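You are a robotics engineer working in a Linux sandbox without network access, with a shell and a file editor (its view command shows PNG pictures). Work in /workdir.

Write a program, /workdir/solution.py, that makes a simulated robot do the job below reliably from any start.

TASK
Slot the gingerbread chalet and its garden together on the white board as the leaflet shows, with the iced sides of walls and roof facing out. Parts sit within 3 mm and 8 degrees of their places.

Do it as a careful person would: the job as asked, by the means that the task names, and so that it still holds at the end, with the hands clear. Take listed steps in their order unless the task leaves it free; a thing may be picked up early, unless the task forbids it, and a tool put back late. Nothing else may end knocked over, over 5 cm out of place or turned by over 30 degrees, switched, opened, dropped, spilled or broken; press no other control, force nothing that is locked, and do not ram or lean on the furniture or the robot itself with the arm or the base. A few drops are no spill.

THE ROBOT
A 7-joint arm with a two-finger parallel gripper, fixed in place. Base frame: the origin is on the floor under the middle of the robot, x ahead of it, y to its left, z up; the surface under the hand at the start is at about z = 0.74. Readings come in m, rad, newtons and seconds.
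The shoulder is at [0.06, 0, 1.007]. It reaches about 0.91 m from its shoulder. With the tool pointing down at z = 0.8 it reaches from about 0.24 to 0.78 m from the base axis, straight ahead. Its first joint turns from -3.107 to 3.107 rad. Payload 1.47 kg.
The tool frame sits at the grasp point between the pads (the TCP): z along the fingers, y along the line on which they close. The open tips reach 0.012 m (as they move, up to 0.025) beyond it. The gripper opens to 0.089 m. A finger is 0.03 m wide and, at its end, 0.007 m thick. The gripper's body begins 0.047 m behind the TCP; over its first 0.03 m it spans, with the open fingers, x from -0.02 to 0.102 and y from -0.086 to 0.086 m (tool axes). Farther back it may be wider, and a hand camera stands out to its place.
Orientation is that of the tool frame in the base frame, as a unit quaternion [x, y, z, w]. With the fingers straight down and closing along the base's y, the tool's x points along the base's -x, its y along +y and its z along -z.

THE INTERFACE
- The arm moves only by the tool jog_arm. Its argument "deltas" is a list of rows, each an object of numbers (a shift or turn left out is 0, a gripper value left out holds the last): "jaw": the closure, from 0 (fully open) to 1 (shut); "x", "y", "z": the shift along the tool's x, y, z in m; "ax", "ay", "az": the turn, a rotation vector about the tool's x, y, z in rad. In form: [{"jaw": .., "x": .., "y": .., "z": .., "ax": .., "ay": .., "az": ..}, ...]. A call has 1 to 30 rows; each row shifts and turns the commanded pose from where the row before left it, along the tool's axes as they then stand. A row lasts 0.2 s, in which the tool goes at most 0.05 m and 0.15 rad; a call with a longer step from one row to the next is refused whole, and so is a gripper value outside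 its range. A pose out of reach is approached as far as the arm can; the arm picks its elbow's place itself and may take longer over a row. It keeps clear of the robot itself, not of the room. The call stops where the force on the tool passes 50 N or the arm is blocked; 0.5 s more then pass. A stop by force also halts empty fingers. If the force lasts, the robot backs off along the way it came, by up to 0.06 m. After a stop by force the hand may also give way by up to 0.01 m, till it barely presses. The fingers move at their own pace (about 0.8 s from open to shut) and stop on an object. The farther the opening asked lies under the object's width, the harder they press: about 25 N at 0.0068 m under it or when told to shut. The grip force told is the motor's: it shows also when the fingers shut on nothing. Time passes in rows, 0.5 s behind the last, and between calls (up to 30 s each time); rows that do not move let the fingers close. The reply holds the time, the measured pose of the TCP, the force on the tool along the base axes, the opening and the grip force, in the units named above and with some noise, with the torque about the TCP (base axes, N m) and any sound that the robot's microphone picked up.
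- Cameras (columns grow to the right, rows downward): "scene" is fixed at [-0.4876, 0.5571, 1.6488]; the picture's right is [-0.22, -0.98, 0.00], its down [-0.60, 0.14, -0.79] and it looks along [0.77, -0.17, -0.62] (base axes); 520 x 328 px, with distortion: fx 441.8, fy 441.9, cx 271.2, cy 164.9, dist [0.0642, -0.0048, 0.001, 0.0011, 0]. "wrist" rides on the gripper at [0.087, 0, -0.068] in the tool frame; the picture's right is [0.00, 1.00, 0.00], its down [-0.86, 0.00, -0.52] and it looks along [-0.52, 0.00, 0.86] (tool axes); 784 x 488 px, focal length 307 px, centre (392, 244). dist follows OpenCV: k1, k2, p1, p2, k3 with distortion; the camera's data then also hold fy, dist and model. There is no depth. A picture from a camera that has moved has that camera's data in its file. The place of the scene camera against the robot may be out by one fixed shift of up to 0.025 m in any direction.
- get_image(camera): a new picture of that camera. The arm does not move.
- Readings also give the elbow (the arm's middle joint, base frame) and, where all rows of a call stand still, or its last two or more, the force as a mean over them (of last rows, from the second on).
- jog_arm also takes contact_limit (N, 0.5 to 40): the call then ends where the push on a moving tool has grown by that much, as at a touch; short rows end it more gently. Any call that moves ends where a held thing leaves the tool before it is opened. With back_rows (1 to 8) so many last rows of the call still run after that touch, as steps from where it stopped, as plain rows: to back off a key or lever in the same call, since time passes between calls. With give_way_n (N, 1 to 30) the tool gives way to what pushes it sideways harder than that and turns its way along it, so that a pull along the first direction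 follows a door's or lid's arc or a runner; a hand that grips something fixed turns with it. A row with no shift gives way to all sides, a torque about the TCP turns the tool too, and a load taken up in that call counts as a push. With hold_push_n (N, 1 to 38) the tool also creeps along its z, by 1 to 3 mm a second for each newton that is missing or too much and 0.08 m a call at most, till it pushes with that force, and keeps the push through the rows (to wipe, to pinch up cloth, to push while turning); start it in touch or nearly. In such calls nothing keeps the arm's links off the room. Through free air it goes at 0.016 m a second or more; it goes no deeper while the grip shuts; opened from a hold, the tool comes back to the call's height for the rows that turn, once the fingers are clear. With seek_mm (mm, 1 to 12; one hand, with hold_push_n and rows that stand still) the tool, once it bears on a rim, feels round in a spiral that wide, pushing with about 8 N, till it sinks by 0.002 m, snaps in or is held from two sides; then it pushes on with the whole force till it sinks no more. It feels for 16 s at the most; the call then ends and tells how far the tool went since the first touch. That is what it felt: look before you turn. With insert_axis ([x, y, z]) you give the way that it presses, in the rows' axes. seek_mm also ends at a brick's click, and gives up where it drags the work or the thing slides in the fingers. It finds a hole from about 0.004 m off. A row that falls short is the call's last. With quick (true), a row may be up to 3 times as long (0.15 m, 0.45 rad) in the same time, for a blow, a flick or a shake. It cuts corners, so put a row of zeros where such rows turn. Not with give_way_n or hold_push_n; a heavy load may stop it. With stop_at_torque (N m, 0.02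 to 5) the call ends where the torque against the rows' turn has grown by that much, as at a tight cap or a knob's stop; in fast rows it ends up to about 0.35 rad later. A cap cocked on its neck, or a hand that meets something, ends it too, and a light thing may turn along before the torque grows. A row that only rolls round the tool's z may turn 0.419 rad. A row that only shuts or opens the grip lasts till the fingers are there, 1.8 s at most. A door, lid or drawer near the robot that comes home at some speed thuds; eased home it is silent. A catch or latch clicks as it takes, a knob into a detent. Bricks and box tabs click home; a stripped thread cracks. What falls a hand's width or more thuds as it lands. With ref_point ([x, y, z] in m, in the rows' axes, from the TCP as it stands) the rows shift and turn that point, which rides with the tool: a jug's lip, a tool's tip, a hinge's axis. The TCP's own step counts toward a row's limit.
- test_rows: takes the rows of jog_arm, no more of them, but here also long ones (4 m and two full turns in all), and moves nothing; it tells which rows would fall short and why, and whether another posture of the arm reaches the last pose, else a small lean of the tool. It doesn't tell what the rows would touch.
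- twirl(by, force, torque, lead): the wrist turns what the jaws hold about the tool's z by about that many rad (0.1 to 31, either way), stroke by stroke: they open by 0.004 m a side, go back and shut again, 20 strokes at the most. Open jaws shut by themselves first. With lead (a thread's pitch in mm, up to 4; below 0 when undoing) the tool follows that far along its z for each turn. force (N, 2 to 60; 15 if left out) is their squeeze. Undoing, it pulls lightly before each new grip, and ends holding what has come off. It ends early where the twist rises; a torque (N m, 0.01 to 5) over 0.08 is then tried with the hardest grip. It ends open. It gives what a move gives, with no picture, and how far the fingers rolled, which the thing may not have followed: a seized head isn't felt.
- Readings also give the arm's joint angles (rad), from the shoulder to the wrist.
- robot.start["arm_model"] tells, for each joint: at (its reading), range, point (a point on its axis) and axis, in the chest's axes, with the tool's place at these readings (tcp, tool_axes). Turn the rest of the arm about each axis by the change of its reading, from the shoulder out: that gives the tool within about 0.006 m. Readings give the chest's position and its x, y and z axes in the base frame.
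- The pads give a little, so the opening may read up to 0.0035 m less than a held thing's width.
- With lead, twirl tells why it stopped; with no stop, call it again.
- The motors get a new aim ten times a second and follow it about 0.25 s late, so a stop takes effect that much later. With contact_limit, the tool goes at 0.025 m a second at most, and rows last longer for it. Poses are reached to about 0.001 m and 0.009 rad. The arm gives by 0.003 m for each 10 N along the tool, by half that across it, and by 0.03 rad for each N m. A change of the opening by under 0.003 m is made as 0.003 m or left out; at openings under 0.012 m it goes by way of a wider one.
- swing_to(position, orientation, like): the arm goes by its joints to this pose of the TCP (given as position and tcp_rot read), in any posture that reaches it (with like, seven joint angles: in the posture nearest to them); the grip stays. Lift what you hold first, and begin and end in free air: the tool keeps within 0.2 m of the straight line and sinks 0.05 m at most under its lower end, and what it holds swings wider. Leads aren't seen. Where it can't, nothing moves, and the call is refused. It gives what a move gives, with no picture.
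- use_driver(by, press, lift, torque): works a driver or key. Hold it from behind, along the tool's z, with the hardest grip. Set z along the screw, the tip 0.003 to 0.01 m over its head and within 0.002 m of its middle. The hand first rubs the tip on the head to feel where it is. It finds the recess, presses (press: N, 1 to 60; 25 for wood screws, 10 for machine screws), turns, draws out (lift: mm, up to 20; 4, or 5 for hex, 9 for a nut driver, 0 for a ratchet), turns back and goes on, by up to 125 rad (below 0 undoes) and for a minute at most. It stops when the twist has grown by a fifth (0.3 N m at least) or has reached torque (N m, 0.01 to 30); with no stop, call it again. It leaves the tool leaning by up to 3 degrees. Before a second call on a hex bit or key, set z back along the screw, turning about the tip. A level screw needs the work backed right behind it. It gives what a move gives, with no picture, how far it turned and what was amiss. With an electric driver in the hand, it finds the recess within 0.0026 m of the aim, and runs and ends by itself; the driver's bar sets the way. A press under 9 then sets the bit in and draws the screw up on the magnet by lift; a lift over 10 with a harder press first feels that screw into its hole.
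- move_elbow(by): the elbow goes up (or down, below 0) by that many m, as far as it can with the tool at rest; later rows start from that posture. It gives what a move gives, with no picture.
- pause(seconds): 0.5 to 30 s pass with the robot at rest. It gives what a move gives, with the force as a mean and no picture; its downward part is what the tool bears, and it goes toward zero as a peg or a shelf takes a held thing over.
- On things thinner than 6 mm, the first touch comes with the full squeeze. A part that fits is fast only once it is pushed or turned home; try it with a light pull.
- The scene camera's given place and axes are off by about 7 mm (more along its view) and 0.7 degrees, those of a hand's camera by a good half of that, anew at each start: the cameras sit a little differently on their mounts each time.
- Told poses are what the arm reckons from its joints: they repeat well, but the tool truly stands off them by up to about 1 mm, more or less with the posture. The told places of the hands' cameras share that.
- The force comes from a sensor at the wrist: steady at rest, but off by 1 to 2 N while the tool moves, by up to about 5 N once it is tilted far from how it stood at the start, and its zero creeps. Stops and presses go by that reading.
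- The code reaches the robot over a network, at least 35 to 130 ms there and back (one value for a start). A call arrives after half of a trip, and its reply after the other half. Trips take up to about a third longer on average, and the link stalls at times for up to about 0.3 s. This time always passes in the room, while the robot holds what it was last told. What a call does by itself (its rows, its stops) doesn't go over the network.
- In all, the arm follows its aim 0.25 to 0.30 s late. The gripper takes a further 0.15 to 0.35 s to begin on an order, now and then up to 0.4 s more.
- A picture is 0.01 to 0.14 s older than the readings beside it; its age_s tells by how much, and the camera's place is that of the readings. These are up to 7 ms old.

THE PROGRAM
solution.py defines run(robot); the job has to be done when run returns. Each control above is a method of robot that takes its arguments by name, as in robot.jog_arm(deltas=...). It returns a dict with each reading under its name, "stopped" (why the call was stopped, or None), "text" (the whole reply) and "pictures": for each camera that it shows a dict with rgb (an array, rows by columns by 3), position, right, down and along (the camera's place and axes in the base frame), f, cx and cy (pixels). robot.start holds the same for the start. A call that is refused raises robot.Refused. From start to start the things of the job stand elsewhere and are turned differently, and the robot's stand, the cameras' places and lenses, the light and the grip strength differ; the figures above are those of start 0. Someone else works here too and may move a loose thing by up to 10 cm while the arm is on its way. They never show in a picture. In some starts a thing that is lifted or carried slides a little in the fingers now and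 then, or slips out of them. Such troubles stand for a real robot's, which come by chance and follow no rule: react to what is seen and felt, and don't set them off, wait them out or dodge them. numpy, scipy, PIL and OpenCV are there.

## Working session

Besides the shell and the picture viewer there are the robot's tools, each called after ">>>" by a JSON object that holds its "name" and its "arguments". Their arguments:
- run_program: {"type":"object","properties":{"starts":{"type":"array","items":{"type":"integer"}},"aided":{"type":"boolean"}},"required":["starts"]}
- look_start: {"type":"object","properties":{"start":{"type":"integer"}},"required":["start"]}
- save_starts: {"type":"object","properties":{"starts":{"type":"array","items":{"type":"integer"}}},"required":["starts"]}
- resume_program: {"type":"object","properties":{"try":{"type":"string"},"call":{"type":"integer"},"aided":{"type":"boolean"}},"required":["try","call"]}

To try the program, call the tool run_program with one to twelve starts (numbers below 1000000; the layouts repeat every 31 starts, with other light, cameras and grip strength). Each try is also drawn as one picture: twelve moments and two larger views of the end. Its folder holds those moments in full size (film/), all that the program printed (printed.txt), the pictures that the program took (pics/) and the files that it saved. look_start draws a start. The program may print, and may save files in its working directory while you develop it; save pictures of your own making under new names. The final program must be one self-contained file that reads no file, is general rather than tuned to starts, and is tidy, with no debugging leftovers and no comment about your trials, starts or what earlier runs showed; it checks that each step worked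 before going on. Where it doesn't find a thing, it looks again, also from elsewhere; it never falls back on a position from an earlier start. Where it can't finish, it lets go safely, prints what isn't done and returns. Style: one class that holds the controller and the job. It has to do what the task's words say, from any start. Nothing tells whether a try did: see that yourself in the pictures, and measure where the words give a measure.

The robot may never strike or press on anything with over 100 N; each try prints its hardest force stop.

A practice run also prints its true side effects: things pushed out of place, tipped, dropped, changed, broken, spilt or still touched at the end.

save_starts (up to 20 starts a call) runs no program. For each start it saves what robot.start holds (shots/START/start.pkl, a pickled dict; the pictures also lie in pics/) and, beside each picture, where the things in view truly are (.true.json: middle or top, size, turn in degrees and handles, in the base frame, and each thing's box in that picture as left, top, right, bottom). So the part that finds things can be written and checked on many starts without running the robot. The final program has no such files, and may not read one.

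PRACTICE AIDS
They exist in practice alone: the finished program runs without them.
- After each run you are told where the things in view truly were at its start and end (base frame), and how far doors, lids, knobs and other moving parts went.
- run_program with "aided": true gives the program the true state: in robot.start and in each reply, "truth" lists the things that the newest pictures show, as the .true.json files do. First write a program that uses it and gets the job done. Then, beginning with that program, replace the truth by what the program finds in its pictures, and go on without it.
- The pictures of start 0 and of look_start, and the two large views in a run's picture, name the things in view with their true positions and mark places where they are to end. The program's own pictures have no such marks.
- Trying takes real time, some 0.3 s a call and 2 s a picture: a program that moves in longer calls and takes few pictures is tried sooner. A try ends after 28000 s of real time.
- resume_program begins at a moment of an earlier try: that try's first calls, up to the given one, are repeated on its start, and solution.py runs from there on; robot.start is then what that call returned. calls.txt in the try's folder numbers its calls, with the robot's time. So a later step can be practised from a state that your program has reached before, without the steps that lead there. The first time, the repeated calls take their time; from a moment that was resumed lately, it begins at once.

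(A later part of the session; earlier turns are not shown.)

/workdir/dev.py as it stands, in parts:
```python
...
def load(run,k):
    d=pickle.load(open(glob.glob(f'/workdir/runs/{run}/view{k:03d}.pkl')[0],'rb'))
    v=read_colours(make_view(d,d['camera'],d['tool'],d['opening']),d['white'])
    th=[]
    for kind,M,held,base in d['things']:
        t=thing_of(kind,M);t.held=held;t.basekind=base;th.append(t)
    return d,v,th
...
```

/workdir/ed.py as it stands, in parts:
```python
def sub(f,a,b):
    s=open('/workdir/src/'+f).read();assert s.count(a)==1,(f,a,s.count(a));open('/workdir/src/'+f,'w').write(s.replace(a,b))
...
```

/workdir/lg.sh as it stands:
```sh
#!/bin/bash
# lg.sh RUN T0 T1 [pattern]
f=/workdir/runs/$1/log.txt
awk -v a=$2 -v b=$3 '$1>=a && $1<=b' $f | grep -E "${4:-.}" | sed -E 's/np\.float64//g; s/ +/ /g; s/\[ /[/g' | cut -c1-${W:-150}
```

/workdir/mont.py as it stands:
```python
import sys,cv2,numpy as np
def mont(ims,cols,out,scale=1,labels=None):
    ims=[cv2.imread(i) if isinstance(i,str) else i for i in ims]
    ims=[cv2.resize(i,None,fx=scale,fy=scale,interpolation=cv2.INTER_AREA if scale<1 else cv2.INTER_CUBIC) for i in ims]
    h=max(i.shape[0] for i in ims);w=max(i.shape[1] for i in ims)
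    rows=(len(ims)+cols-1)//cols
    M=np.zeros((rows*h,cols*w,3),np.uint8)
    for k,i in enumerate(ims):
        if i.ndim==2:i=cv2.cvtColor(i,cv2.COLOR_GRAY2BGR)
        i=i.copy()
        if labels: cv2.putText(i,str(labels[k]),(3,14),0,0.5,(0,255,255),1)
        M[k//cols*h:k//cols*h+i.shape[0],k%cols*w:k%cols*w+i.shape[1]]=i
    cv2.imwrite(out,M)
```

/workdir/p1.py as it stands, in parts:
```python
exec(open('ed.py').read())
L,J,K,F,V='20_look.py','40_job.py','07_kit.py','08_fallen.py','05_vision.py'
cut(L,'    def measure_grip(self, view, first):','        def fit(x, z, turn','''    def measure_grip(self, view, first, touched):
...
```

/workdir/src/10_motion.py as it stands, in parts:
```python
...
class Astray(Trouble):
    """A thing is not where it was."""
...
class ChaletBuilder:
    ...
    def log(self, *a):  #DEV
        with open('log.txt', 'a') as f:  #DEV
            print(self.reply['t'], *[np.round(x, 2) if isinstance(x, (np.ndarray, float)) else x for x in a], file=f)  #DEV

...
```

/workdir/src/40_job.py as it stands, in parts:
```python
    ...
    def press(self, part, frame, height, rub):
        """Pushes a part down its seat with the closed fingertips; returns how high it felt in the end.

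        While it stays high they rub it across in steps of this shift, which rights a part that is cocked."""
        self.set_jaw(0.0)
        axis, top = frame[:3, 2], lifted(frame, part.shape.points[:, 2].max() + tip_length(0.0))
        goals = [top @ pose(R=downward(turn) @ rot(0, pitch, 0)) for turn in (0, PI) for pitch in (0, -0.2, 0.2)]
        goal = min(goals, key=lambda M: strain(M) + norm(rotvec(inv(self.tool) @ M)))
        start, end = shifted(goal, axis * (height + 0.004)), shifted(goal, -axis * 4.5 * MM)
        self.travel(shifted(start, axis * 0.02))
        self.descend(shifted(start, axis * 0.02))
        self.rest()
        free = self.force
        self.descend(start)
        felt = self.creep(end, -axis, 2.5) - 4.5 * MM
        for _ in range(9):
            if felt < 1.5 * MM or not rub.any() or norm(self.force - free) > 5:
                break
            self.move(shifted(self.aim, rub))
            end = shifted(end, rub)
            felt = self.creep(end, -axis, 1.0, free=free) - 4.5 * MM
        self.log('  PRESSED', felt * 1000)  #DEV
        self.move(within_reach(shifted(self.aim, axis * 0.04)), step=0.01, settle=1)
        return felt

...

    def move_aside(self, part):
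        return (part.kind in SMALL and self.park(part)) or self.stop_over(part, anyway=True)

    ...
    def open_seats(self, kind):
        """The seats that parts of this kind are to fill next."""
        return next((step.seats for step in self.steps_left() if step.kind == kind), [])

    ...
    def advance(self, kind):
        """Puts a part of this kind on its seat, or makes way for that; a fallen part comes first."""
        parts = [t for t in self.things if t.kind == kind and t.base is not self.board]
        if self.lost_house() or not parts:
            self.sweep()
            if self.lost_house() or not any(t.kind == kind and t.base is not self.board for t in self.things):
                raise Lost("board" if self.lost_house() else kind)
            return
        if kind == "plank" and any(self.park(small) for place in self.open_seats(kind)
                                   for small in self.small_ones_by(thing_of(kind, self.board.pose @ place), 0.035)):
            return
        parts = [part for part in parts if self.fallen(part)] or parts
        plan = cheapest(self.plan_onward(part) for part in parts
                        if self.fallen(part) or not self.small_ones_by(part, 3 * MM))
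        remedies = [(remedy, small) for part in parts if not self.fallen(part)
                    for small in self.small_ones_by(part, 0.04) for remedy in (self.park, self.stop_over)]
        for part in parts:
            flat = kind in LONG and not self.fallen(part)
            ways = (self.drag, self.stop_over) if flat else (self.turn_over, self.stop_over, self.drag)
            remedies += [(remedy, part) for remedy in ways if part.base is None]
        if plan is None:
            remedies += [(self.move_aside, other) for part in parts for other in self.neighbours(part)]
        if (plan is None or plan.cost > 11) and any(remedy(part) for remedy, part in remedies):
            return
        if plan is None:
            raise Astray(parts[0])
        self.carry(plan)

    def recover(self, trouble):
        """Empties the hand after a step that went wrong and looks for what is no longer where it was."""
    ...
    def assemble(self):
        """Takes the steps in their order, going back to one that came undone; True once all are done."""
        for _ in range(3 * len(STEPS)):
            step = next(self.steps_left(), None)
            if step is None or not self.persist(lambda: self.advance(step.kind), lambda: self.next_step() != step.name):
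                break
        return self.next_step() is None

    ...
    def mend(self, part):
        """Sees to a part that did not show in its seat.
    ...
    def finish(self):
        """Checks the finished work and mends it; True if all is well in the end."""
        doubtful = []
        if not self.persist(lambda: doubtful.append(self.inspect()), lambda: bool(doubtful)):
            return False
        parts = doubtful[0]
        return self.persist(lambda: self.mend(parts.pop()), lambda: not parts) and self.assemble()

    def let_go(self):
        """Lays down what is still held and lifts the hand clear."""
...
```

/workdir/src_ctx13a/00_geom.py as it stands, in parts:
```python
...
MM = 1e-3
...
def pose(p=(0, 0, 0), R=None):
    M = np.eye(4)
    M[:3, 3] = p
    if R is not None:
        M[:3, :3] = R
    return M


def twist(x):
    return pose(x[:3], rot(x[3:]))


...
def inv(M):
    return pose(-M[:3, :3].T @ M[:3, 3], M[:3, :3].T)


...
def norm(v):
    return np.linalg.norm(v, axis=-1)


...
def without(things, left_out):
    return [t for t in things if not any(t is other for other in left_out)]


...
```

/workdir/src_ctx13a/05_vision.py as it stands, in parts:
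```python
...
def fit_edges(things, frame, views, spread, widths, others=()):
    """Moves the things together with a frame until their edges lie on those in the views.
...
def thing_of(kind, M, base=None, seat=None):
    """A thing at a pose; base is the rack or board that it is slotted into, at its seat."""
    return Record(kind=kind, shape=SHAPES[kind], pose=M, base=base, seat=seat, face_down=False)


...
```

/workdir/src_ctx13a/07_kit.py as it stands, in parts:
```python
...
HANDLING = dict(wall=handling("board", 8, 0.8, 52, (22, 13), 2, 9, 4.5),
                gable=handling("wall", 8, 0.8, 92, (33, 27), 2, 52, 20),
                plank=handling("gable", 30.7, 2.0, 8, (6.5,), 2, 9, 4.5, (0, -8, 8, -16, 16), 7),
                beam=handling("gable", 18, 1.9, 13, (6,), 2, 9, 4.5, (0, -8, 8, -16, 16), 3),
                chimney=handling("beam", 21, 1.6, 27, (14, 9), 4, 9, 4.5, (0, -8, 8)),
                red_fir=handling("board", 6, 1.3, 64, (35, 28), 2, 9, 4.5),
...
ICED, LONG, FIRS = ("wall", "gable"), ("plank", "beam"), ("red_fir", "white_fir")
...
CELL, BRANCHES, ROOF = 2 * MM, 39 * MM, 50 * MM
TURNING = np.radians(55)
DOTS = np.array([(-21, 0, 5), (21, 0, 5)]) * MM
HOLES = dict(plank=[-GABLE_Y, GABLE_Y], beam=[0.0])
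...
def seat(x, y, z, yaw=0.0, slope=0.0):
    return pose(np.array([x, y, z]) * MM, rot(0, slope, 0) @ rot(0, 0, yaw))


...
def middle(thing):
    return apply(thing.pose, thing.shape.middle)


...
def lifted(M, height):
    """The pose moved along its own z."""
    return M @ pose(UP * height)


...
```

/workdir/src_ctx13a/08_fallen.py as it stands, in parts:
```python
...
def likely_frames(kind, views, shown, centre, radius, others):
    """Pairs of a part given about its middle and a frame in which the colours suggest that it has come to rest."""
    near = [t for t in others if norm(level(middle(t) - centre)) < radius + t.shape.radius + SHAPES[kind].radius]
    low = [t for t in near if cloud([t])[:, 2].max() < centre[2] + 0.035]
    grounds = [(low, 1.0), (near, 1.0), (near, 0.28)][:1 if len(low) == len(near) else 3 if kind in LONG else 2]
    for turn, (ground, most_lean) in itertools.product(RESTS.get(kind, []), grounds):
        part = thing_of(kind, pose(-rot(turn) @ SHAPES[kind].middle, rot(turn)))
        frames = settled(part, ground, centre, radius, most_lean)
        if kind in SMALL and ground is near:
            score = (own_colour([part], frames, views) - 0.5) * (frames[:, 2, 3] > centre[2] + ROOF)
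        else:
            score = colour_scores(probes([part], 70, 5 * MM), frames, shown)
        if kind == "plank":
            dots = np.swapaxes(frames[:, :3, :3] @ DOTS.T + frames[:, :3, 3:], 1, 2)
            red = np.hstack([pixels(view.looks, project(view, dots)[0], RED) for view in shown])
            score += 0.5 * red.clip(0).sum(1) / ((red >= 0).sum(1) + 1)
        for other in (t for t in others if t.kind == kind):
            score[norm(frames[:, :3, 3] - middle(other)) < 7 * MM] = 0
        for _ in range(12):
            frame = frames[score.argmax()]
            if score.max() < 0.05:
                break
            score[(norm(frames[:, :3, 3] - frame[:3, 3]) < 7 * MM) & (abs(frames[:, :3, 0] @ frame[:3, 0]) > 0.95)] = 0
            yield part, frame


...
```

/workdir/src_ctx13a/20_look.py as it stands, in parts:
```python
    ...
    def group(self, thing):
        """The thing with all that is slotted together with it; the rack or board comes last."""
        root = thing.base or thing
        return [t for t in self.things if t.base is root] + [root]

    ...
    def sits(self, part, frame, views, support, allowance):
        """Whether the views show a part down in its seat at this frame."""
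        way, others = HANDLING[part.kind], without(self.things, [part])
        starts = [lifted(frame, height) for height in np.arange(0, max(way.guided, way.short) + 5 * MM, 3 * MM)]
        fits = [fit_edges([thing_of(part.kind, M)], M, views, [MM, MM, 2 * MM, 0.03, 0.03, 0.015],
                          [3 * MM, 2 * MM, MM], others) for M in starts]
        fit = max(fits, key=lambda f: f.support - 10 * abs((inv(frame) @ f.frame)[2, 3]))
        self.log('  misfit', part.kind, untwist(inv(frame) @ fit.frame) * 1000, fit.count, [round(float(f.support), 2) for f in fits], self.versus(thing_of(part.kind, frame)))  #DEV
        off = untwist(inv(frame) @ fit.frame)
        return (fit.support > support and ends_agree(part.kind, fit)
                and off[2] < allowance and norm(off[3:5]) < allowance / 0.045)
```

```bash
cd /workdir && python3 - <<'E'
exec(open('ed.py').read())
sub('40_job.py',"for _ in range(9):\n            if felt","for _ in range(12):\n            if felt")
sub('20_look.py','''        """Whether the views show a part down in its seat at this frame."""
        way, others = HANDLING[part.kind], without(self.things, [part])
        starts = [lifted(frame, height) for height in np.arange(0, max(way.guided, way.short) + 5 * MM, 3 * MM)]
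        fits = [fit_edges([thing_of(part.kind, M)], M, views, [MM, MM, 2 * MM, 0.03, 0.03, 0.015],
                          [3 * MM, 2 * MM, MM], others) for M in starts]
        fit = max(fits, key=lambda f: f.support - 10 * abs((inv(frame) @ f.frame)[2, 3]))
''','''        """Whether the views show a part down in its seat at this frame, and not high or cocked on its pegs."""
        way, others = HANDLING[part.kind], without(self.things, [part])

        def fit_from(M):
            return fit_edges([thing_of(part.kind, M)], M, views, [MM, MM, 2 * MM, 0.03, 0.03, 0.015],
                             [3 * MM, 2 * MM, MM], others)

        fits = [fit_from(lifted(frame, height)) for height in np.arange(0, max(way.guided, way.short) + 5 * MM, 3 * MM)]
        fit = max(fits, key=lambda f: f.support - 10 * abs((inv(frame) @ f.frame)[2, 3]))
        if part.kind == "plank":
            cocked = fit_from(frame @ twist([0, 0, 5 * MM, np.copysign(COCKED, frame[2, 1]), 0, 0]))
            self.log('  cocked?', fit.support + fit.crosswise, cocked.support + cocked.crosswise)  #DEV
            fit = max((fit, cocked), key=lambda f: f.support + f.crosswise)
''')
sub('07_kit.py',"TURNING = np.radians(55)\n","TURNING, COCKED = np.radians(55), np.radians(25)\n")
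E
./build.sh; cat dev.py; ls runs | tail -50; grep -n "PITCH" src/*.py | head
```

```text
2264 solution.py
import pickle,sys,glob,time
exec(compile(''.join(open(_f).read() for _f in sorted(glob.glob('/workdir/src/*.py'))),'/workdir/solution.py','exec'))
from mont import mont
np.set_printoptions(precision=2,suppress=True,linewidth=170)
def overlay(view,things,s=2,gain=1.3,mask=True,crop=None,others=()):
    im=view.rgb[...,::-1].astype(float)*gain
    if mask: im[~view.seen]+=[40,0,0]
    im=cv2.resize(np.clip(im,0,255).astype(np.uint8),None,fx=s,fy=s,interpolation=cv2.INTER_CUBIC)
    if things:
        p,d,o=visible_edges(view,things,others);u=project(view,p)[0]
        for a,oo in zip(u,norm(o)>0): cv2.circle(im,tuple(np.round(((a+.5)*s-.5)*16).astype(int)),12,(255,255,0) if oo else (255,0,255),-1,cv2.LINE_AA,4)
    if crop is not None:
        c=project(view,apply(things[0].pose,things[0].shape.middle))[0]*s
        im=cv2.getRectSubPix(im,crop,tuple(map(float,np.round(c))))
    return im
KIND={'gingerbread board':'board','gingerbread side wall':'wall','gingerbread gable':'gable','gingerbread roof plank':'plank','sugar ridge beam':'beam','red-dotted fir half':'red_fir','white-dotted fir half':'white_fir','gingerbread chimney':'chimney','marzipan toadstool':'toadstool'}
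def T(kind,M): return Record(kind=kind,shape=SHAPES[kind],pose=M)
def true_things(truth):
    out=[]
    for t in truth:
        k=KIND.get(t['name'])
        if k is None: continue
        R=rot(0,0,np.radians(t['yaw']+(90 if k in('plank','beam') else 0)))
        th=T(k,pose(np.array(t['centre'])-R@SHAPES[k].middle,R));th.tilt=t['tilt'];th.centre=np.array(t['centre']);out.append(th)
    return out
def old(n,x=None):
    P=pickle.load(open('/workdir/runs/'+n+'.pkl','rb'))
    return P
def survey(n):
    d=pickle.load(open(glob.glob(f'/workdir/runs/*_start{n}/survey.pkl')[-1],'rb'))
    th=true_things(d['truth']);B=th[0]
    told=[ChaletBuilder.told_camera(P) for P in d['pics']]
    V=[make_view(P,c,P['tool'],P['opening']) for P,c in zip(d['pics'],told)]
    S=[]
    for v in V:
        r=fit_edges([B],B.pose,[v],[.01]*3+[.02]*3,[.014,.007,.003,.001]);r=fit_edges(moved([B],r.change),r.frame,[v],[.02]*3+[.05]*3,[.001,.001]);r.seen=inv(v.camera)@r.frame
        if r.count>120 and r.support>.6:S.append((v.camera,r))
    X,M,res=hand_eye(S,B.pose)
    for v in V: v.camera=v.camera@X
    d['X']=X;d['res']=res;d['dB']=untwist(inv(B.pose)@M);B.pose=M
    return d,th,V
STARTS=[8,14,33,34,35,38,40,43,47,53]
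def old(n):
    P=pickle.load(open('/workdir/runs/'+n+'.pkl','rb'));x=np.load('/workdir/x1.npy');B=T('board',np.load('/workdir/B1.npy'))
    v=make_view(P,ChaletBuilder.told_camera(P)@twist(x[:6]))
    r=fit_edges([B],v.camera,[v],[.0007]*3+[.002]*3,[.002,.001])
    if r.count>40: v.camera=inv(r.change)@v.camera
    return v
def back(v,uv,z):
    d=v.camera[:3,:3]@np.r_[(np.array(uv)-v.centre)/v.f,1];return v.camera[:3,3]+d*(z-v.camera[2,3])/d[2]
def lying(v,foot,top,z0,z1=None):
    a,b=back(v,foot,z0),back(v,top,z1 or z0);z=unit(b-a);x=unit(np.cross(UP,z));return pose(a,np.c_[x,np.cross(z,x),z])
def refit(t,V,spread=[.003]*3+[.05]*3,widths=[.003,.002,.001,.001],others=()):
    r=fit_edges([t],t.pose,V,spread,widths,others);t.pose=r.frame;return r
def with_racks(th):
    w=[t for t in th if t.kind=='wall'][0];f=[t for t in th if t.kind=='red_fir'][0]
    return th+[T('wall_rack',w.pose@pose([0,.0675,0])),T('fir_rack',f.pose@pose([.145,0,0]))]
def load(run,k):
    d=pickle.load(open(glob.glob(f'/workdir/runs/{run}/view{k:03d}.pkl')[0],'rb'))
    v=read_colours(make_view(d,d['camera'],d['tool'],d['opening']),d['white'])
    th=[]
    for kind,M,held,base in d['things']:
        t=thing_of(kind,M);t.held=held;t.basekind=base;th.append(t)
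    return d,v,th
def show(run,ks,s=2,crop=None,cols=2,model=True,gain=1.3):
    ims=[]
    for k in ks:
        d,v,th=load(run,k);im=overlay(v,th if model else [],s,gain,mask=False)
        if crop: im=im[int(crop[1]*s):int(crop[3]*s),int(crop[0]*s):int(crop[2]*s)]
        ims.append(im)
    mont(ims,cols,'/workdir/v/a.png',1,labels=list(ks))
039_start212
039_start213
039_start214
039_start215
039_start216
039_start217
040_start215
041_start310
041_start311
041_start312
041_start313
041_start314
041_start315
041_start316
041_start317
041_start318
041_start319
041_start320
041_start321
042_start2
042_start21
042_start30
043_start322
043_start323
043_start324
043_start325
043_start326
043_start327
043_start328
043_start329
043_start330
043_start331
043_start332
043_start333
044_start332
045_start334
045_start335
045_start336
045_start337
045_start338
045_start339
045_start340
045_start342
045_start343
045_start344
045_start347
045_start351
046_start335
047_start335
x335
src/00_geom.py:206:PITCH = np.radians(28.0)
src/00_geom.py:212:    down, out = np.array([np.cos(PITCH), -np.sin(PITCH)]), np.array([np.sin(PITCH), np.cos(PITCH)])
src/07_kit.py:46:         *[(f"{row} roof planks", "plank", [seat(s * x, HOUSE_Y, z, PI / 2, s * PITCH) for s in (-1, 1)])
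```

```bash
cd /workdir && cat > t75.py <<'E'
exec(open('/workdir/dev.py').read())
import re,os
class B(ChaletBuilder):
    def __init__(s): s.out=[];s.truth=None
    def log(s,*a):
        if 'cocked' in a[0]: s.out.append(f'{a[1]:.2f}/{a[2]:.2f}')
for run in ['046_start335','047_start335']+[r.split('/')[-1] for r in sorted(glob.glob('runs/039_start*')+glob.glob('runs/041_start*'))]:
    if not os.path.exists(f'runs/{run}/log.txt') or not glob.glob(f'runs/{run}/view*.pkl'): print(run,'-');continue
    L=open(f'/workdir/runs/{run}/log.txt').read().split('\n');last=None;res=[];done=set()
    for i,l in enumerate(L):
        m=re.match(r'\S+ view (\d+)',l)
        if m: last=int(m.group(1))
        if 'misfit plank' in l and last not in done:
            done.add(last)
            try: d,v,th=load(run,last)
            except Exception: continue
            b=B();b.things=th
            if 'share' in L[i-1]:
                V=[load(run,k)[1] for k in range(last-3,last+1)]
                for p in th:
                    if p.kind=='plank' and p.basekind: ok=b.sits(p,p.pose,V,.55,3.5*MM);res.append('I'+'NY'[int(ok)]+b.out[-1])
            else:
                p=min((t for t in th if t.kind=='plank'),key=lambda t:norm((inv(t.pose)@d['tool'])[:2,3])+1-abs(t.pose[:3,2]@d['tool'][:3,2]))
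                ok=b.sits(p,p.pose,[v],.72,1.8*MM);res.append('NY'[int(ok)]+b.out[-1])
    print(run[-3:],' '.join(res),flush=True)
E
timeout 550 python3 t75.py
```

```text
335 N1.35/1.87 IY1.68/1.14 IY1.72/1.38 IY1.89/1.18 IY1.96/1.25
335 N1.43/1.90
206 Y1.84/1.32 Y1.86/1.36 Y1.95/1.49 IY1.89/1.34 IY1.91/1.53 IY1.91/1.29 Y1.87/1.42 IY1.92/1.44 IY1.90/1.20 IY1.92/1.31 IY1.93/1.38
211 N1.36/0.96 Y1.53/0.93 Y1.41/1.11 Y1.53/1.08 IY1.48/1.00 IY1.56/1.23 IY1.76/1.13 IY1.79/1.12
212 Y1.92/1.37 Y1.95/1.46 Y1.78/1.37 Y1.92/1.48 IY1.93/1.38 IY1.89/1.18 IY1.96/1.25 IY1.96/1.32
213 Y1.85/1.40 Y1.61/1.18 Y1.66/1.32 Y1.59/1.35 IY1.90/1.23 IY1.87/1.49 IY1.89/1.39 IY1.89/1.06
214 Y1.74/1.09 Y1.78/1.21 Y1.77/1.12 Y1.66/1.32 IY1.75/1.30 IY1.80/1.12 IY1.83/1.20 IY1.76/1.08
215 Y1.91/1.32 Y1.91/1.35 Y1.93/1.30 Y1.76/1.36 IY1.86/1.20 IY1.90/1.24 IY1.87/1.27 IY1.87/1.18
216 Y1.92/1.34 Y1.88/1.34 Y1.92/1.39 Y1.95/1.39 IY1.95/1.18 IY1.93/1.17 IY1.93/1.43 IY1.87/1.29
217 Y1.82/1.33 Y1.62/1.13 Y1.64/1.32 Y1.88/1.37 IY1.82/1.19 IY1.80/1.00 IY1.84/1.33 IY1.89/1.37
041_start310 -
041_start311 -
041_start312 -
041_start313 -
041_start314 -
041_start315 -
041_start316 -
041_start317 -
041_start318 -
041_start319 -
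041_start320 -
041_start321 -
```

```bash
cd /workdir && ls runs/x335 | head -50; cat runs/045_start335/printed.txt; tail -3 runs/045_start335/calls.txt; cat src/30_plan.py
```

```text
calls.txt
state00726.2.pkl
state00754.1.pkl
the plank is not where it was
the plank is not where it was
the plank is not where it was
the plank is not where it was
the plank is not where it was
the plank is not where it was
the plank is not where it was
the plank is not where it was
not done: upper roof planks, ridge beam, chimney, red-dotted fir halves, white-dotted fir halves, toadstool
688 1070.8 s get_image
689 1101.0 s jog_arm
690 1101.8 s jog_arm

    # ------------------------------------------------------------------ planning

    def outline_with(self, extra):
        """The outline, seen from above, round the things, the places where planks lay and some extra points."""
        points = np.vstack([cloud(self.things)[::5], *extra] + [spot[:3, 3] for spot in self.vacant])
        return cv2.convexHull(points[:, :2].astype(np.float32))

    def clear_area(self):
        """The area between the robot and the things, where nothing unknown stands."""
        return self.outline_with([SHOULDER])

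    def crowding(self, M, opening, points, axis, least):
        """A cost for the hand's nearness to the points as it comes along the axis; infinite if it won't fit."""
        low = hand_corners(M, opening)[:, 2] - self.table
        if low.min() < 0.5 * MM or low[16:].min() < 4 * MM:
            return np.inf
        gap = 1.0
        for back in [0 * axis, 0.015 * axis, 0.04 * axis] + [SLANT * axis + 0.03 * UP] * int(axis[2] < 0.95):
            gap = min(gap, clearance(shifted(M, back), opening, points))
            if gap < least:
                return np.inf
        return (max(0.0, 4 * MM - gap) / (2 * MM)) ** 2

    def comes_free(self, part, axis):
        """Whether nothing hangs over a part in this direction; straight up, only other parts can."""
        points, normals = np.moveaxis(part.shape.faces, 1, 0)
        points = apply(part.pose, spread_out(points[normals @ part.pose[:3, :3].T @ axis > 0.2], 60)) + 6 * MM * axis
        others = [t for t in without(self.things, [part]) if t.kind in HANDLING or axis[2] < 0.999]
        return unhidden(middle(part) + axis, points, others).all()

    def takes(self, part, options):
        """Those of the grips that have room to take the part and to draw it out, roughly the best first."""
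        area, around = self.clear_area(), cloud(self.things)
        around = around[norm(around - middle(part)) < 0.18]
        straight = [upward(part)] * int(upward(part)[2] > 0.6 and self.comes_free(part, upward(part)))
        options = [(cost + strain(M) + trespass(M, area) + repetition(M, self.blocked), M, width)
                   for cost, M, width in options]
        options = [option for option in options if option[0] < np.inf]
        for cost, M, width in sorted(options, key=lambda option: option[0]):
            backward = M[2, 2] > -0.9 if part.kind in SMALL else upward(part)[2] < 0.95
            for axis in straight + [-M[:3, 2]] * int(backward):
                crowding = self.crowding(M, width + 2 * ROOM, around, axis, MM)
                if crowding < np.inf and self.comes_free(part, axis):
                    grip = inv(M) @ part.pose
                    yield Record(part=part, cost=cost, crowding=crowding, grip=grip, width=width, axis=axis)
                    break

    def best_takes(self, part, options):
        return sorted(itertools.islice(self.takes(part, options), 12), key=lambda take: take.cost + take.crowding)

    def plan(self, part, base, seats):
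        """The best way to take the part to one of the seats of the board or rack, or None."""
        way, area, scene = HANDLING[part.kind], self.clear_area(), cloud(without(self.things, [part]))
        turns = [np.eye(3)] if part.kind in ICED else spins(part.kind)[::2 if part.kind == "toadstool" else 1]
        ends = []
        for place in seats:
            frame = base.pose @ place
            near = scene[(norm(scene - frame[:3, 3]) < 0.2) & (scene[:, 2] > frame[2, 3] - 0.04)]
            ends += [(place, pose(R=turn), frame, near) for turn in turns]
        best, least_rest = Record(cost=np.inf), 0.0
        for take in self.takes(part, () if part.face_down else grips(part)):
            if take.cost + least_rest >= best.cost:
                break
            puts = [frame @ turn @ inv(take.grip) for _, turn, frame, _ in ends]
            doubts = [6 if base is self.board else 2 * abs(put[:3, 1] @ base.pose[:3, 0]) for put in puts]
            totals = [take.cost + take.crowding + strain(put) + trespass(put, area) + steep(take) * doubt
                      for put, doubt in zip(puts, doubts)]
            for k in np.argsort(totals):
                place, turn, frame, near = ends[k]
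                if totals[k] + least_rest >= best.cost:
                    break
                for short in np.arange(0, way.short + MM / 2, MM):
                    rest = self.crowding(shifted(puts[k], frame[:3, 2] * short), take.width + 2 * ROOM, near,
                                         frame[:3, 2], 0.4 * MM)
                    if rest < np.inf:
                        rest = min(rest, 1.5) + 2.5 * short / way.entry
                        if totals[k] + rest < best.cost:
                            least_rest = 0.8 * rest if way.short else 0.0
                            best = Record(cost=totals[k] + rest, take=take, base=base, seat=place, turn=turn,
                                          short=short)
                        break
        return best if best.cost < np.inf else None

    def plan_parking(self, part):
        """The best way to stand a loose part in a free slot of a rack, or None."""
        return cheapest(self.plan(part, rack, slots) for rack, slots in self.free_slots(part.kind)
                        if slots and part.base is None)

    def plan_onward(self, part):
        """The best way to take a part to its seat, or else to a rack, out of which it comes more easily."""
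        direct = self.plan(part, self.board, self.open_seats(part.kind))
        parking = self.plan_parking(part) if direct is None or direct.cost > 7.5 else None
        if parking:
            parking.cost += 4
        return cheapest([direct, parking])

    def prospect(self, part):
        """A cost for getting on with a loose part from where it is, straight away or else by lifting it out."""
        if part.face_down:
            ways = [take.cost + take.crowding for take in self.takes(part, turning_grips(part))]
        else:
            ways = [plan.cost for plan in [self.plan_onward(part)] if plan]
        if ways:
            return min(ways)
        return next((25 + take.cost + take.crowding for take in self.takes(part, rough_grips(part))), np.inf)

    def spots(self, part):
        """Level frames on which a part may be laid: where planks lay before, or on the emptied rack of the walls."""
        racks = [t.pose for t in self.things if t.kind == "wall_rack" and len(self.group(t)) == 1 and part.kind in LONG]
        return [frame @ pose(R=rot(0, 0, k * PI / 4)) for frame in self.vacant + racks for k in range(8)]

    def room_to_lay(self, part, M, path, width):
        """A cost for laying the part at this pose with the hand on this path; infinite if there is no room."""
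        laid, points, area = thing_of(part.kind, M), cloud(without(self.things, [part])), self.clear_area()
        points = points[norm(points - M[:3, 3]) < 0.25]
        cost = max(strain(put) + trespass(put, area) for put in path)
        beside = points[points[:, 2] > cloud([laid])[:, 2].min() + 2 * MM]
        if cost == np.inf or outline_gap(laid, beside) < (0.03 if part.kind in SMALL else 0.01):
            return np.inf
        return cost + max(self.crowding(put, width + 2 * ROOM, points, UP, 0.5 * MM) for put in path)

    def plan_stopover(self, part, anyway):
        """A take, and a pose on a free spot from which the part goes on more easily; None if there is none."""
        start, onward = part.pose, None if anyway else self.plan_onward(part)
        best = (onward.cost - 2 if onward else np.inf, None)
        for take in self.best_takes(part, rough_grips(part))[:1 if onward else None]:
            loosed, laid = laying(take)
            for spot in self.spots(part):
                part.pose = spot @ laid
                cost = self.room_to_lay(part, spot @ loosed, [spot @ loosed @ inv(take.grip)], take.width)
                if cost < best[0]:
                    best = min(best, (cost + self.prospect(part), (take, spot @ loosed)), key=lambda option: option[0])
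            part.pose = start
            if best[1]:
                return best[1]

    def plan_turnover(self, plank):
        """A take, a spot and the hand's path over it for turning a plank face up; None if there is none."""
        for take in self.best_takes(plank, turning_grips(plank)):
            cost, spot = min(((self.room_to_lay(plank, spot, turning_path(spot), take.width), spot)
                              for spot in self.spots(plank)), key=lambda option: option[0], default=(np.inf, None))
            if cost < np.inf:
                return take, spot

    def small_ones_by(self, part, gap):
        """The loose small parts that stand on the part or within the gap of it."""
        return [t for t in without(self.things, [part])
                if t.kind in SMALL and t.base is None and outline_gap(part, cloud([t])) < gap]

    def neighbours(self, part):
        """The firs and loose small parts that may be in the way of taking a part, the nearest first."""
        firs = [t for t in without(self.things, [part]) if t.kind in FIRS and t.base is not self.board]
        gaps = [(outline_gap(part, cloud([t])), t) for t in firs + self.small_ones_by(part, 0.05)]
        return [t for gap, t in sorted(gaps, key=lambda entry: entry[0]) if gap < 0.05]

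    def fingering(self, part, shift):
        """A pose, leaning as little as may be, in which the closed tips bear on a lying part.

        An edge on its middle slides it over the table; to get it off anything else, a corner hooks into a hole."""
        skin, points, options = cloud([part]), cloud(without(self.things, [part])), []
        points = points[norm(points - middle(part)) < 0.36]
        yaw = np.arctan2(part.pose[1, 0] - part.pose[0, 1], part.pose[0, 0] + part.pose[1, 1])
        holes = HOLES.get(part.kind, []) * int(part.pose[2, 2] > 0.7 and part.pose[2, 3] > self.table + 3 * MM)
        leans = np.radians(np.arange(15 if holes else 10, 55, 5))
        for along, pitch in list(itertools.product(holes, (0.3, -0.3))) or [(0.0, 0.0)]:
            spot = middle(part) + along * MM * part.pose[:3, 0]
            spot[2] = skin[norm(level(skin - spot)) < 9 * MM, 2].max()
            for turn, lean in itertools.product(np.arange(8) * PI / 4, np.r_[leans, -leans]):
                R = downward(yaw + turn) @ rot(lean, 0, 0) @ rot(0, pitch, 0)
                tips = hand_corners(pose(R=R), 0.0)[:16]
                M = pose(spot - tips[tips[:, 2] < tips[:, 2].min() + MM].mean(0), R)
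                options.append((abs(lean) + 1.5 * abs(np.sin(turn)) + strain(shifted(M, UP * 0.02)), M))
        best = (np.inf, None)
        for cost, M in sorted(options, key=lambda option: option[0]):
            for share, axis in ((0, -M[:3, 2]), (0.5, -M[:3, 2]), (1, UP)):
                if cost < best[0]:
                    cost += self.crowding(shifted(M, share * shift), 0.0, points, axis, 2 * MM)
            best = min(best, (cost, M), key=lambda option: option[0])
        return best[1]

    def plan_drag(self, part):
        """A shift over free ground, among the other things, that makes a lying part easier to take; or None."""
        start, points, heights = part.pose, cloud(without(self.things, [part])), cloud([part])[:, 2]
        if heights.max() > self.table + 0.045 or np.ptp(heights) > 0.028:
            return None
        points = points[(points[:, 2] > heights.min() + 2 * MM) & (points[:, 2] < heights.max() + 4 * MM)]
        inward, best = unit(level(SHOULDER - middle(part))), (self.prospect(part) - 1, None)
        least, ground, flat = min(outline_gap(part, points), 0.008), self.outline_with([]), start
        if part.kind in LONG and 0.7 < start[2, 2] < 0.995:
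            flat = shifted(resting(part.kind, rot(0, 0, np.arctan2(start[1, 0], start[0, 0]))).pose,
                           np.r_[middle(part)[:2], self.table])
        for angle in sorted(np.arange(-7, 9) * PI / 8, key=abs):
            for steps in range(1, 13):
                shift = 0.01 * steps * rot(0, 0, angle) @ inward
                part.pose = shifted(start, shift)
                if outline_gap(part, points) < least - MM or beyond(ground, middle(part)) > 0 or 0.15 * steps > best[0]:
                    break
                part.pose = shifted(flat, shift)
                cost = self.prospect(part) + 0.15 * steps if steps % 2 == 0 else np.inf
                part.pose = start
                if cost < best[0] and self.fingering(part, shift) is not None:
                    best = (cost, shift)
        part.pose = start
        return best[1]
```

```bash
cd /workdir && python3 - <<'E'
exec(open('ed.py').read())
sub('40_job.py','''    def move_aside(self, part):
''','''    def push_home(self, part):
        """Presses on a plank or beam that lies loose but almost in its seat."""
        for place in self.open_seats(part.kind):
            if norm((inv(self.board.pose @ place) @ part.pose)[:3, 3]) < 0.012 and not part.face_down:
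                part.base, part.seat, part.pose = self.board, place, self.board.pose @ place
                self.mend(part)
                return True
        return False

    def move_aside(self, part):
''')
sub('40_job.py','''        if plan is None:
            remedies += [(self.move_aside''','''        if plan is None:
            remedies = [(self.push_home, part) for part in parts if kind in LONG] + remedies
            remedies += [(self.move_aside''')
E
grep -n "def thing_of" -A5 src/*.py
cat > e21.py <<'E'

def run(robot):
    b=restored(robot)
    p=min((t for t in b.things if t.kind=='plank'),key=lambda t:norm(middle(t)-[.248,.384,.839]))
    p.base=p.seat=None
    b.recover(Astray(p))
    print(b.assemble() and b.finish());b.let_go()
E
./resume.sh x335 754.1 e21.py
```

```text
src/05_vision.py:299:def thing_of(kind, M, base=None, seat=None):
src/05_vision.py-300-    """A thing at a pose; base is the rack or board that it is slotted into, at its seat."""
src/05_vision.py-301-    return Record(kind=kind, shape=SHAPES[kind], pose=M, base=base, seat=seat, face_down=False)
src/05_vision.py-302-
src/05_vision.py-303-
src/05_vision.py-304-def resting(kind, R=np.eye(3)):
runs/x335 runs/x335/state00754.1.pkl call ['572', '754.1', 's', 'jog_arm']
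```

>>> {"name": "resume_program", "arguments": {"try": "045_start335", "call": 572, "aided": true}}

```text
start 335: the program ran to its end; ended at 2427 s after 861 calls; force stops 0; side effects: none; picture: runs/048_start335/film.png
truly, at the start (base frame, m): gingerbread board middle [0.287, 0.383, 0.748], turned 140.0 degrees; gingerbread side wall middle [0.047, 0.501, 0.783], turned -43.0 degrees; gingerbread gable middle [0.108, 0.567, 0.798], turned -43.0 degrees; gingerbread side wall middle [0.078, 0.534, 0.783], turned -43.0 degrees; gingerbread gable middle [0.139, 0.6, 0.798], turned -43.0 degrees; gingerbread roof plank middle [0.428, 0.129, 0.744], turned 32.0 degrees; gingerbread roof plank middle [0.461, 0.193, 0.744], turned 39.0 degrees; gingerbread roof plank middle [0.49, 0.266, 0.744], turned 49.0 degrees; gingerbread roof plank middle [0.533, 0.314, 0.744], turned 37.0 degrees; sugar ridge beam middle [0.617, 0.389, 0.746], turned -66.0 degrees; red-dotted fir half middle [0.329, 0.673, 0.789], turned -49.0 degrees; white-dotted fir half middle [0.376, 0.62, 0.784], turned -49.0 degrees; red-dotted fir half middle [0.422, 0.568, 0.789], turned -49.0 degrees; white-dotted fir half middle [0.468, 0.515, 0.784], turned -49.0 degrees; gingerbread chimney middle [0.36, 0.72, 0.75], turned 43.0 degrees; marzipan toadstool middle [0.463, 0.388, 0.759], turned 91.0 degrees
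truly, at the end (base frame, m): gingerbread board middle [0.287, 0.383, 0.748], turned 140.0 degrees; gingerbread side wall middle [0.236, 0.394, 0.777], turned -130.0 degrees; gingerbread gable middle [0.298, 0.396, 0.802], turned 140.0 degrees; gingerbread side wall middle [0.306, 0.334, 0.777], turned 50.0 degrees; gingerbread gable middle [0.244, 0.332, 0.802], turned -40.0 degrees; gingerbread roof plank middle [0.251, 0.381, 0.834], turned -40.0 degrees; gingerbread roof plank middle [0.292, 0.347, 0.834], turned -40.0 degrees; gingerbread roof plank middle [0.314, 0.327, 0.819], turned 140.0 degrees; gingerbread roof plank middle [0.229, 0.4, 0.819], turned -40.0 degrees; sugar ridge beam middle [0.272, 0.364, 0.845], turned -40.0 degrees; red-dotted fir half middle [0.253, 0.493, 0.783], turned 139.0 degrees; white-dotted fir half middle [0.376, 0.62, 0.784], turned -49.0 degrees; red-dotted fir half middle [0.401, 0.368, 0.783], turned 139.0 degrees; white-dotted fir half middle [0.401, 0.368, 0.788], turned 49.0 degrees; gingerbread chimney middle [0.272, 0.364, 0.862], turned -131.0 degrees; marzipan toadstool middle [0.463, 0.388, 0.759], turned 91.0 degrees
the plank is not where it was
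the beam slipped out of the fingers
the chimney is not where it was
the white_fir is not where it was
the white_fir is not where it was
the white_fir is not where it was
the white_fir is not where it was
the white_fir is not where it was
the white_fir is not where it was
the white_fir is not where it was
False
```

```bash
cd /workdir && W=190 ./lg.sh 048_start335 0 3000 'TROUBLE|PLAN|PRESSED|confirm|STOPOVER|DRAG|search|EARLY' | head -90
```

```text
755.1 TROUBLE the plank is not where it was
774.9 confirm plank 1.29 [0.25 0.39 0.84] [0. -0.85 0.53] err [0.2 0.2 -0.5] tilt 52 yaw -40.0 None
832.8 PRESSED 5.53
862.6 PRESSED -2.41
864.2 PLAN beam 1.81 0.0 [0. 0. 0.03 3.14 -0. 0. ] board
883.8 EARLY stopped in row 5: the held thing left the tool; the commanded pose is now the measured one [] [0.48 0.95 0.21 1.14 -0.19 1.07 0.28] 16.1 0.1
884.8 TROUBLE the beam slipped out of the fingers
903.7 confirm beam 1.32 [0.62 0.39 0.75] [0. -0. 1.] err [1.1 -0.1 1.8] tilt 0 yaw -67.0 None
903.7 PLAN beam 1.81 0.0 [0. 0. 0.03 3.14 -0. -0. ] board
973.6 STOPOVER ((4.553376049764028), (0.19673445564217168), (0.039348529156231826), array([0., 0., 1.]), array([0.48303259, 0.27249722, 0.74882844]))
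981.5 TROUBLE the chimney is not where it was
1001.3 confirm chimney 1.27 [0.36 0.72 0.75] [-1. -0. 0.07] err [0.7 0.4 0.4] tilt 86 yaw 43.0 None
1001.3 STOPOVER ((2.807762717875533), 0.0, (0.022669658535015978), array([0., 0., 1.]), array([0.46669388, 0.18536183, 0.74883128]))
1123.6 confirm chimney 1.15 [0.46 0.19 0.75] [-1. -0. 0.07] err [1.2 -0.6 -0.1] tilt 86 yaw 125.0 None
1123.6 PLAN chimney 7.9 0.0 [0.01 0. 0.04 0. -2.62 0. ] wall_rack
1220.4 confirm chimney 1.23 [0.14 0.6 0.77] [0. -0. 1.] err [-0.2 1.3 1. ] tilt 0 yaw 137.0 wall_rack
1220.4 PLAN chimney 0.0 0.0 [-0. 0. 0.04 -3.14 0. 0. ] board
1290.5 PLAN red_fir 0.0 0.0 [0. 0. 0.05 0. 3.14 0. ] board
1339.0 PLAN red_fir 1.11 0.0 [0.01 0. 0.06 -3.13 0. 0.27] board
1403.1 PLAN white_fir 2.05 14.0 [0. 0. 0.08 0. 3.14 0. ] board
1411.8 TROUBLE the white_fir is not where it was
1432.5 confirm fir_rack 1.31 [0.42 0.57 0.75] [-0. 0.02 1. ] ? None
1432.5 PLAN white_fir 2.05 14.0 [0. 0. 0.08 0. 3.14 0. ] board
1547.9 PLAN white_fir 2.47 12.0 [0.01 0. 0.08 0. -2.97 0. ] board
1558.0 TROUBLE the white_fir is not where it was
1575.2 confirm fir_rack 1.0 [0.42 0.57 0.75] [0. 0.02 1. ] ? None
1606.1 search fir_rack 0.51 [0.34 0.65 0.75]
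1621.8 confirm fir_rack 0.68 [0.33 0.67 0.75] [0. 0.02 1. ] ? None
1642.9 search fir_rack 0.55 [0.33 0.67 0.75]
1659.1 confirm fir_rack 0.6 [0.33 0.67 0.75] [0. 0.02 1. ] ? None
1756.6 confirm fir_rack 0.06 [0.36 0.55 0.75] [-0. -0. 1.] ? None
1790.9 confirm fir_rack 0.0 None None None None
1820.9 confirm fir_rack 0.0 None None None None
1855.1 confirm fir_rack 0.0 None None None None
1877.4 search fir_rack 0.6 [0.43 0.56 0.75]
1893.0 confirm fir_rack 1.0 [0.42 0.57 0.75] [-0. 0.02 1. ] ? None
1893.0 PLAN white_fir 2.47 12.0 [0.01 -0. 0.08 0. -2.97 0. ] board
1907.5 TROUBLE the white_fir is not where it was
1925.0 confirm fir_rack 0.96 [0.42 0.57 0.75] [0. 0.02 1. ] ? None
1947.7 search fir_rack 0.62 [0.43 0.56 0.75]
1963.5 confirm fir_rack 0.98 [0.42 0.57 0.75] [-0. 0.02 1. ] ? None
1982.1 search fir_rack 0.5 [0.33 0.67 0.75]
2002.0 confirm fir_rack 0.59 [0.33 0.67 0.75] [-0. 0.02 1. ] ? None
2098.7 confirm fir_rack 0.08 [0.36 0.55 0.75] [0. 0. 1.] ? None
2124.5 confirm fir_rack 0.0 None None None None
2149.8 confirm fir_rack 0.0 None None None None
2176.0 confirm fir_rack 0.0 None None None None
2201.4 search fir_rack 0.52 [0.43 0.56 0.75]
2216.9 confirm fir_rack 1.04 [0.42 0.57 0.75] [-0. 0.02 1. ] ? None
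2216.9 PLAN white_fir 2.47 12.0 [0.01 -0. 0.08 0. -2.97 0. ] board
2233.7 TROUBLE the white_fir is not where it was
2252.9 confirm fir_rack 1.07 [0.42 0.57 0.75] [0. 0.02 1. ] ? None
2252.9 PLAN white_fir 2.47 12.0 [0.01 -0. 0.08 0. -2.97 0. ] board
2285.0 TROUBLE the white_fir is not where it was
2302.5 confirm fir_rack 1.0 [0.42 0.57 0.75] [0. 0.02 1. ] ? None
2302.5 PLAN white_fir 2.47 12.0 [-0.01 0. 0.08 -3.13 0. -0.27] board
2333.6 TROUBLE the white_fir is not where it was
2355.2 confirm fir_rack 1.0 [0.42 0.57 0.75] [0. 0.02 1. ] ? None
2393.2 search fir_rack 0.63 [0.43 0.56 0.75]
2409.2 confirm fir_rack 1.06 [0.42 0.57 0.75] [-0. 0.02 1. ] ? None
2409.2 PLAN white_fir 2.47 12.0 [0.01 -0. 0.08 -0. -2.97 0. ] board
```

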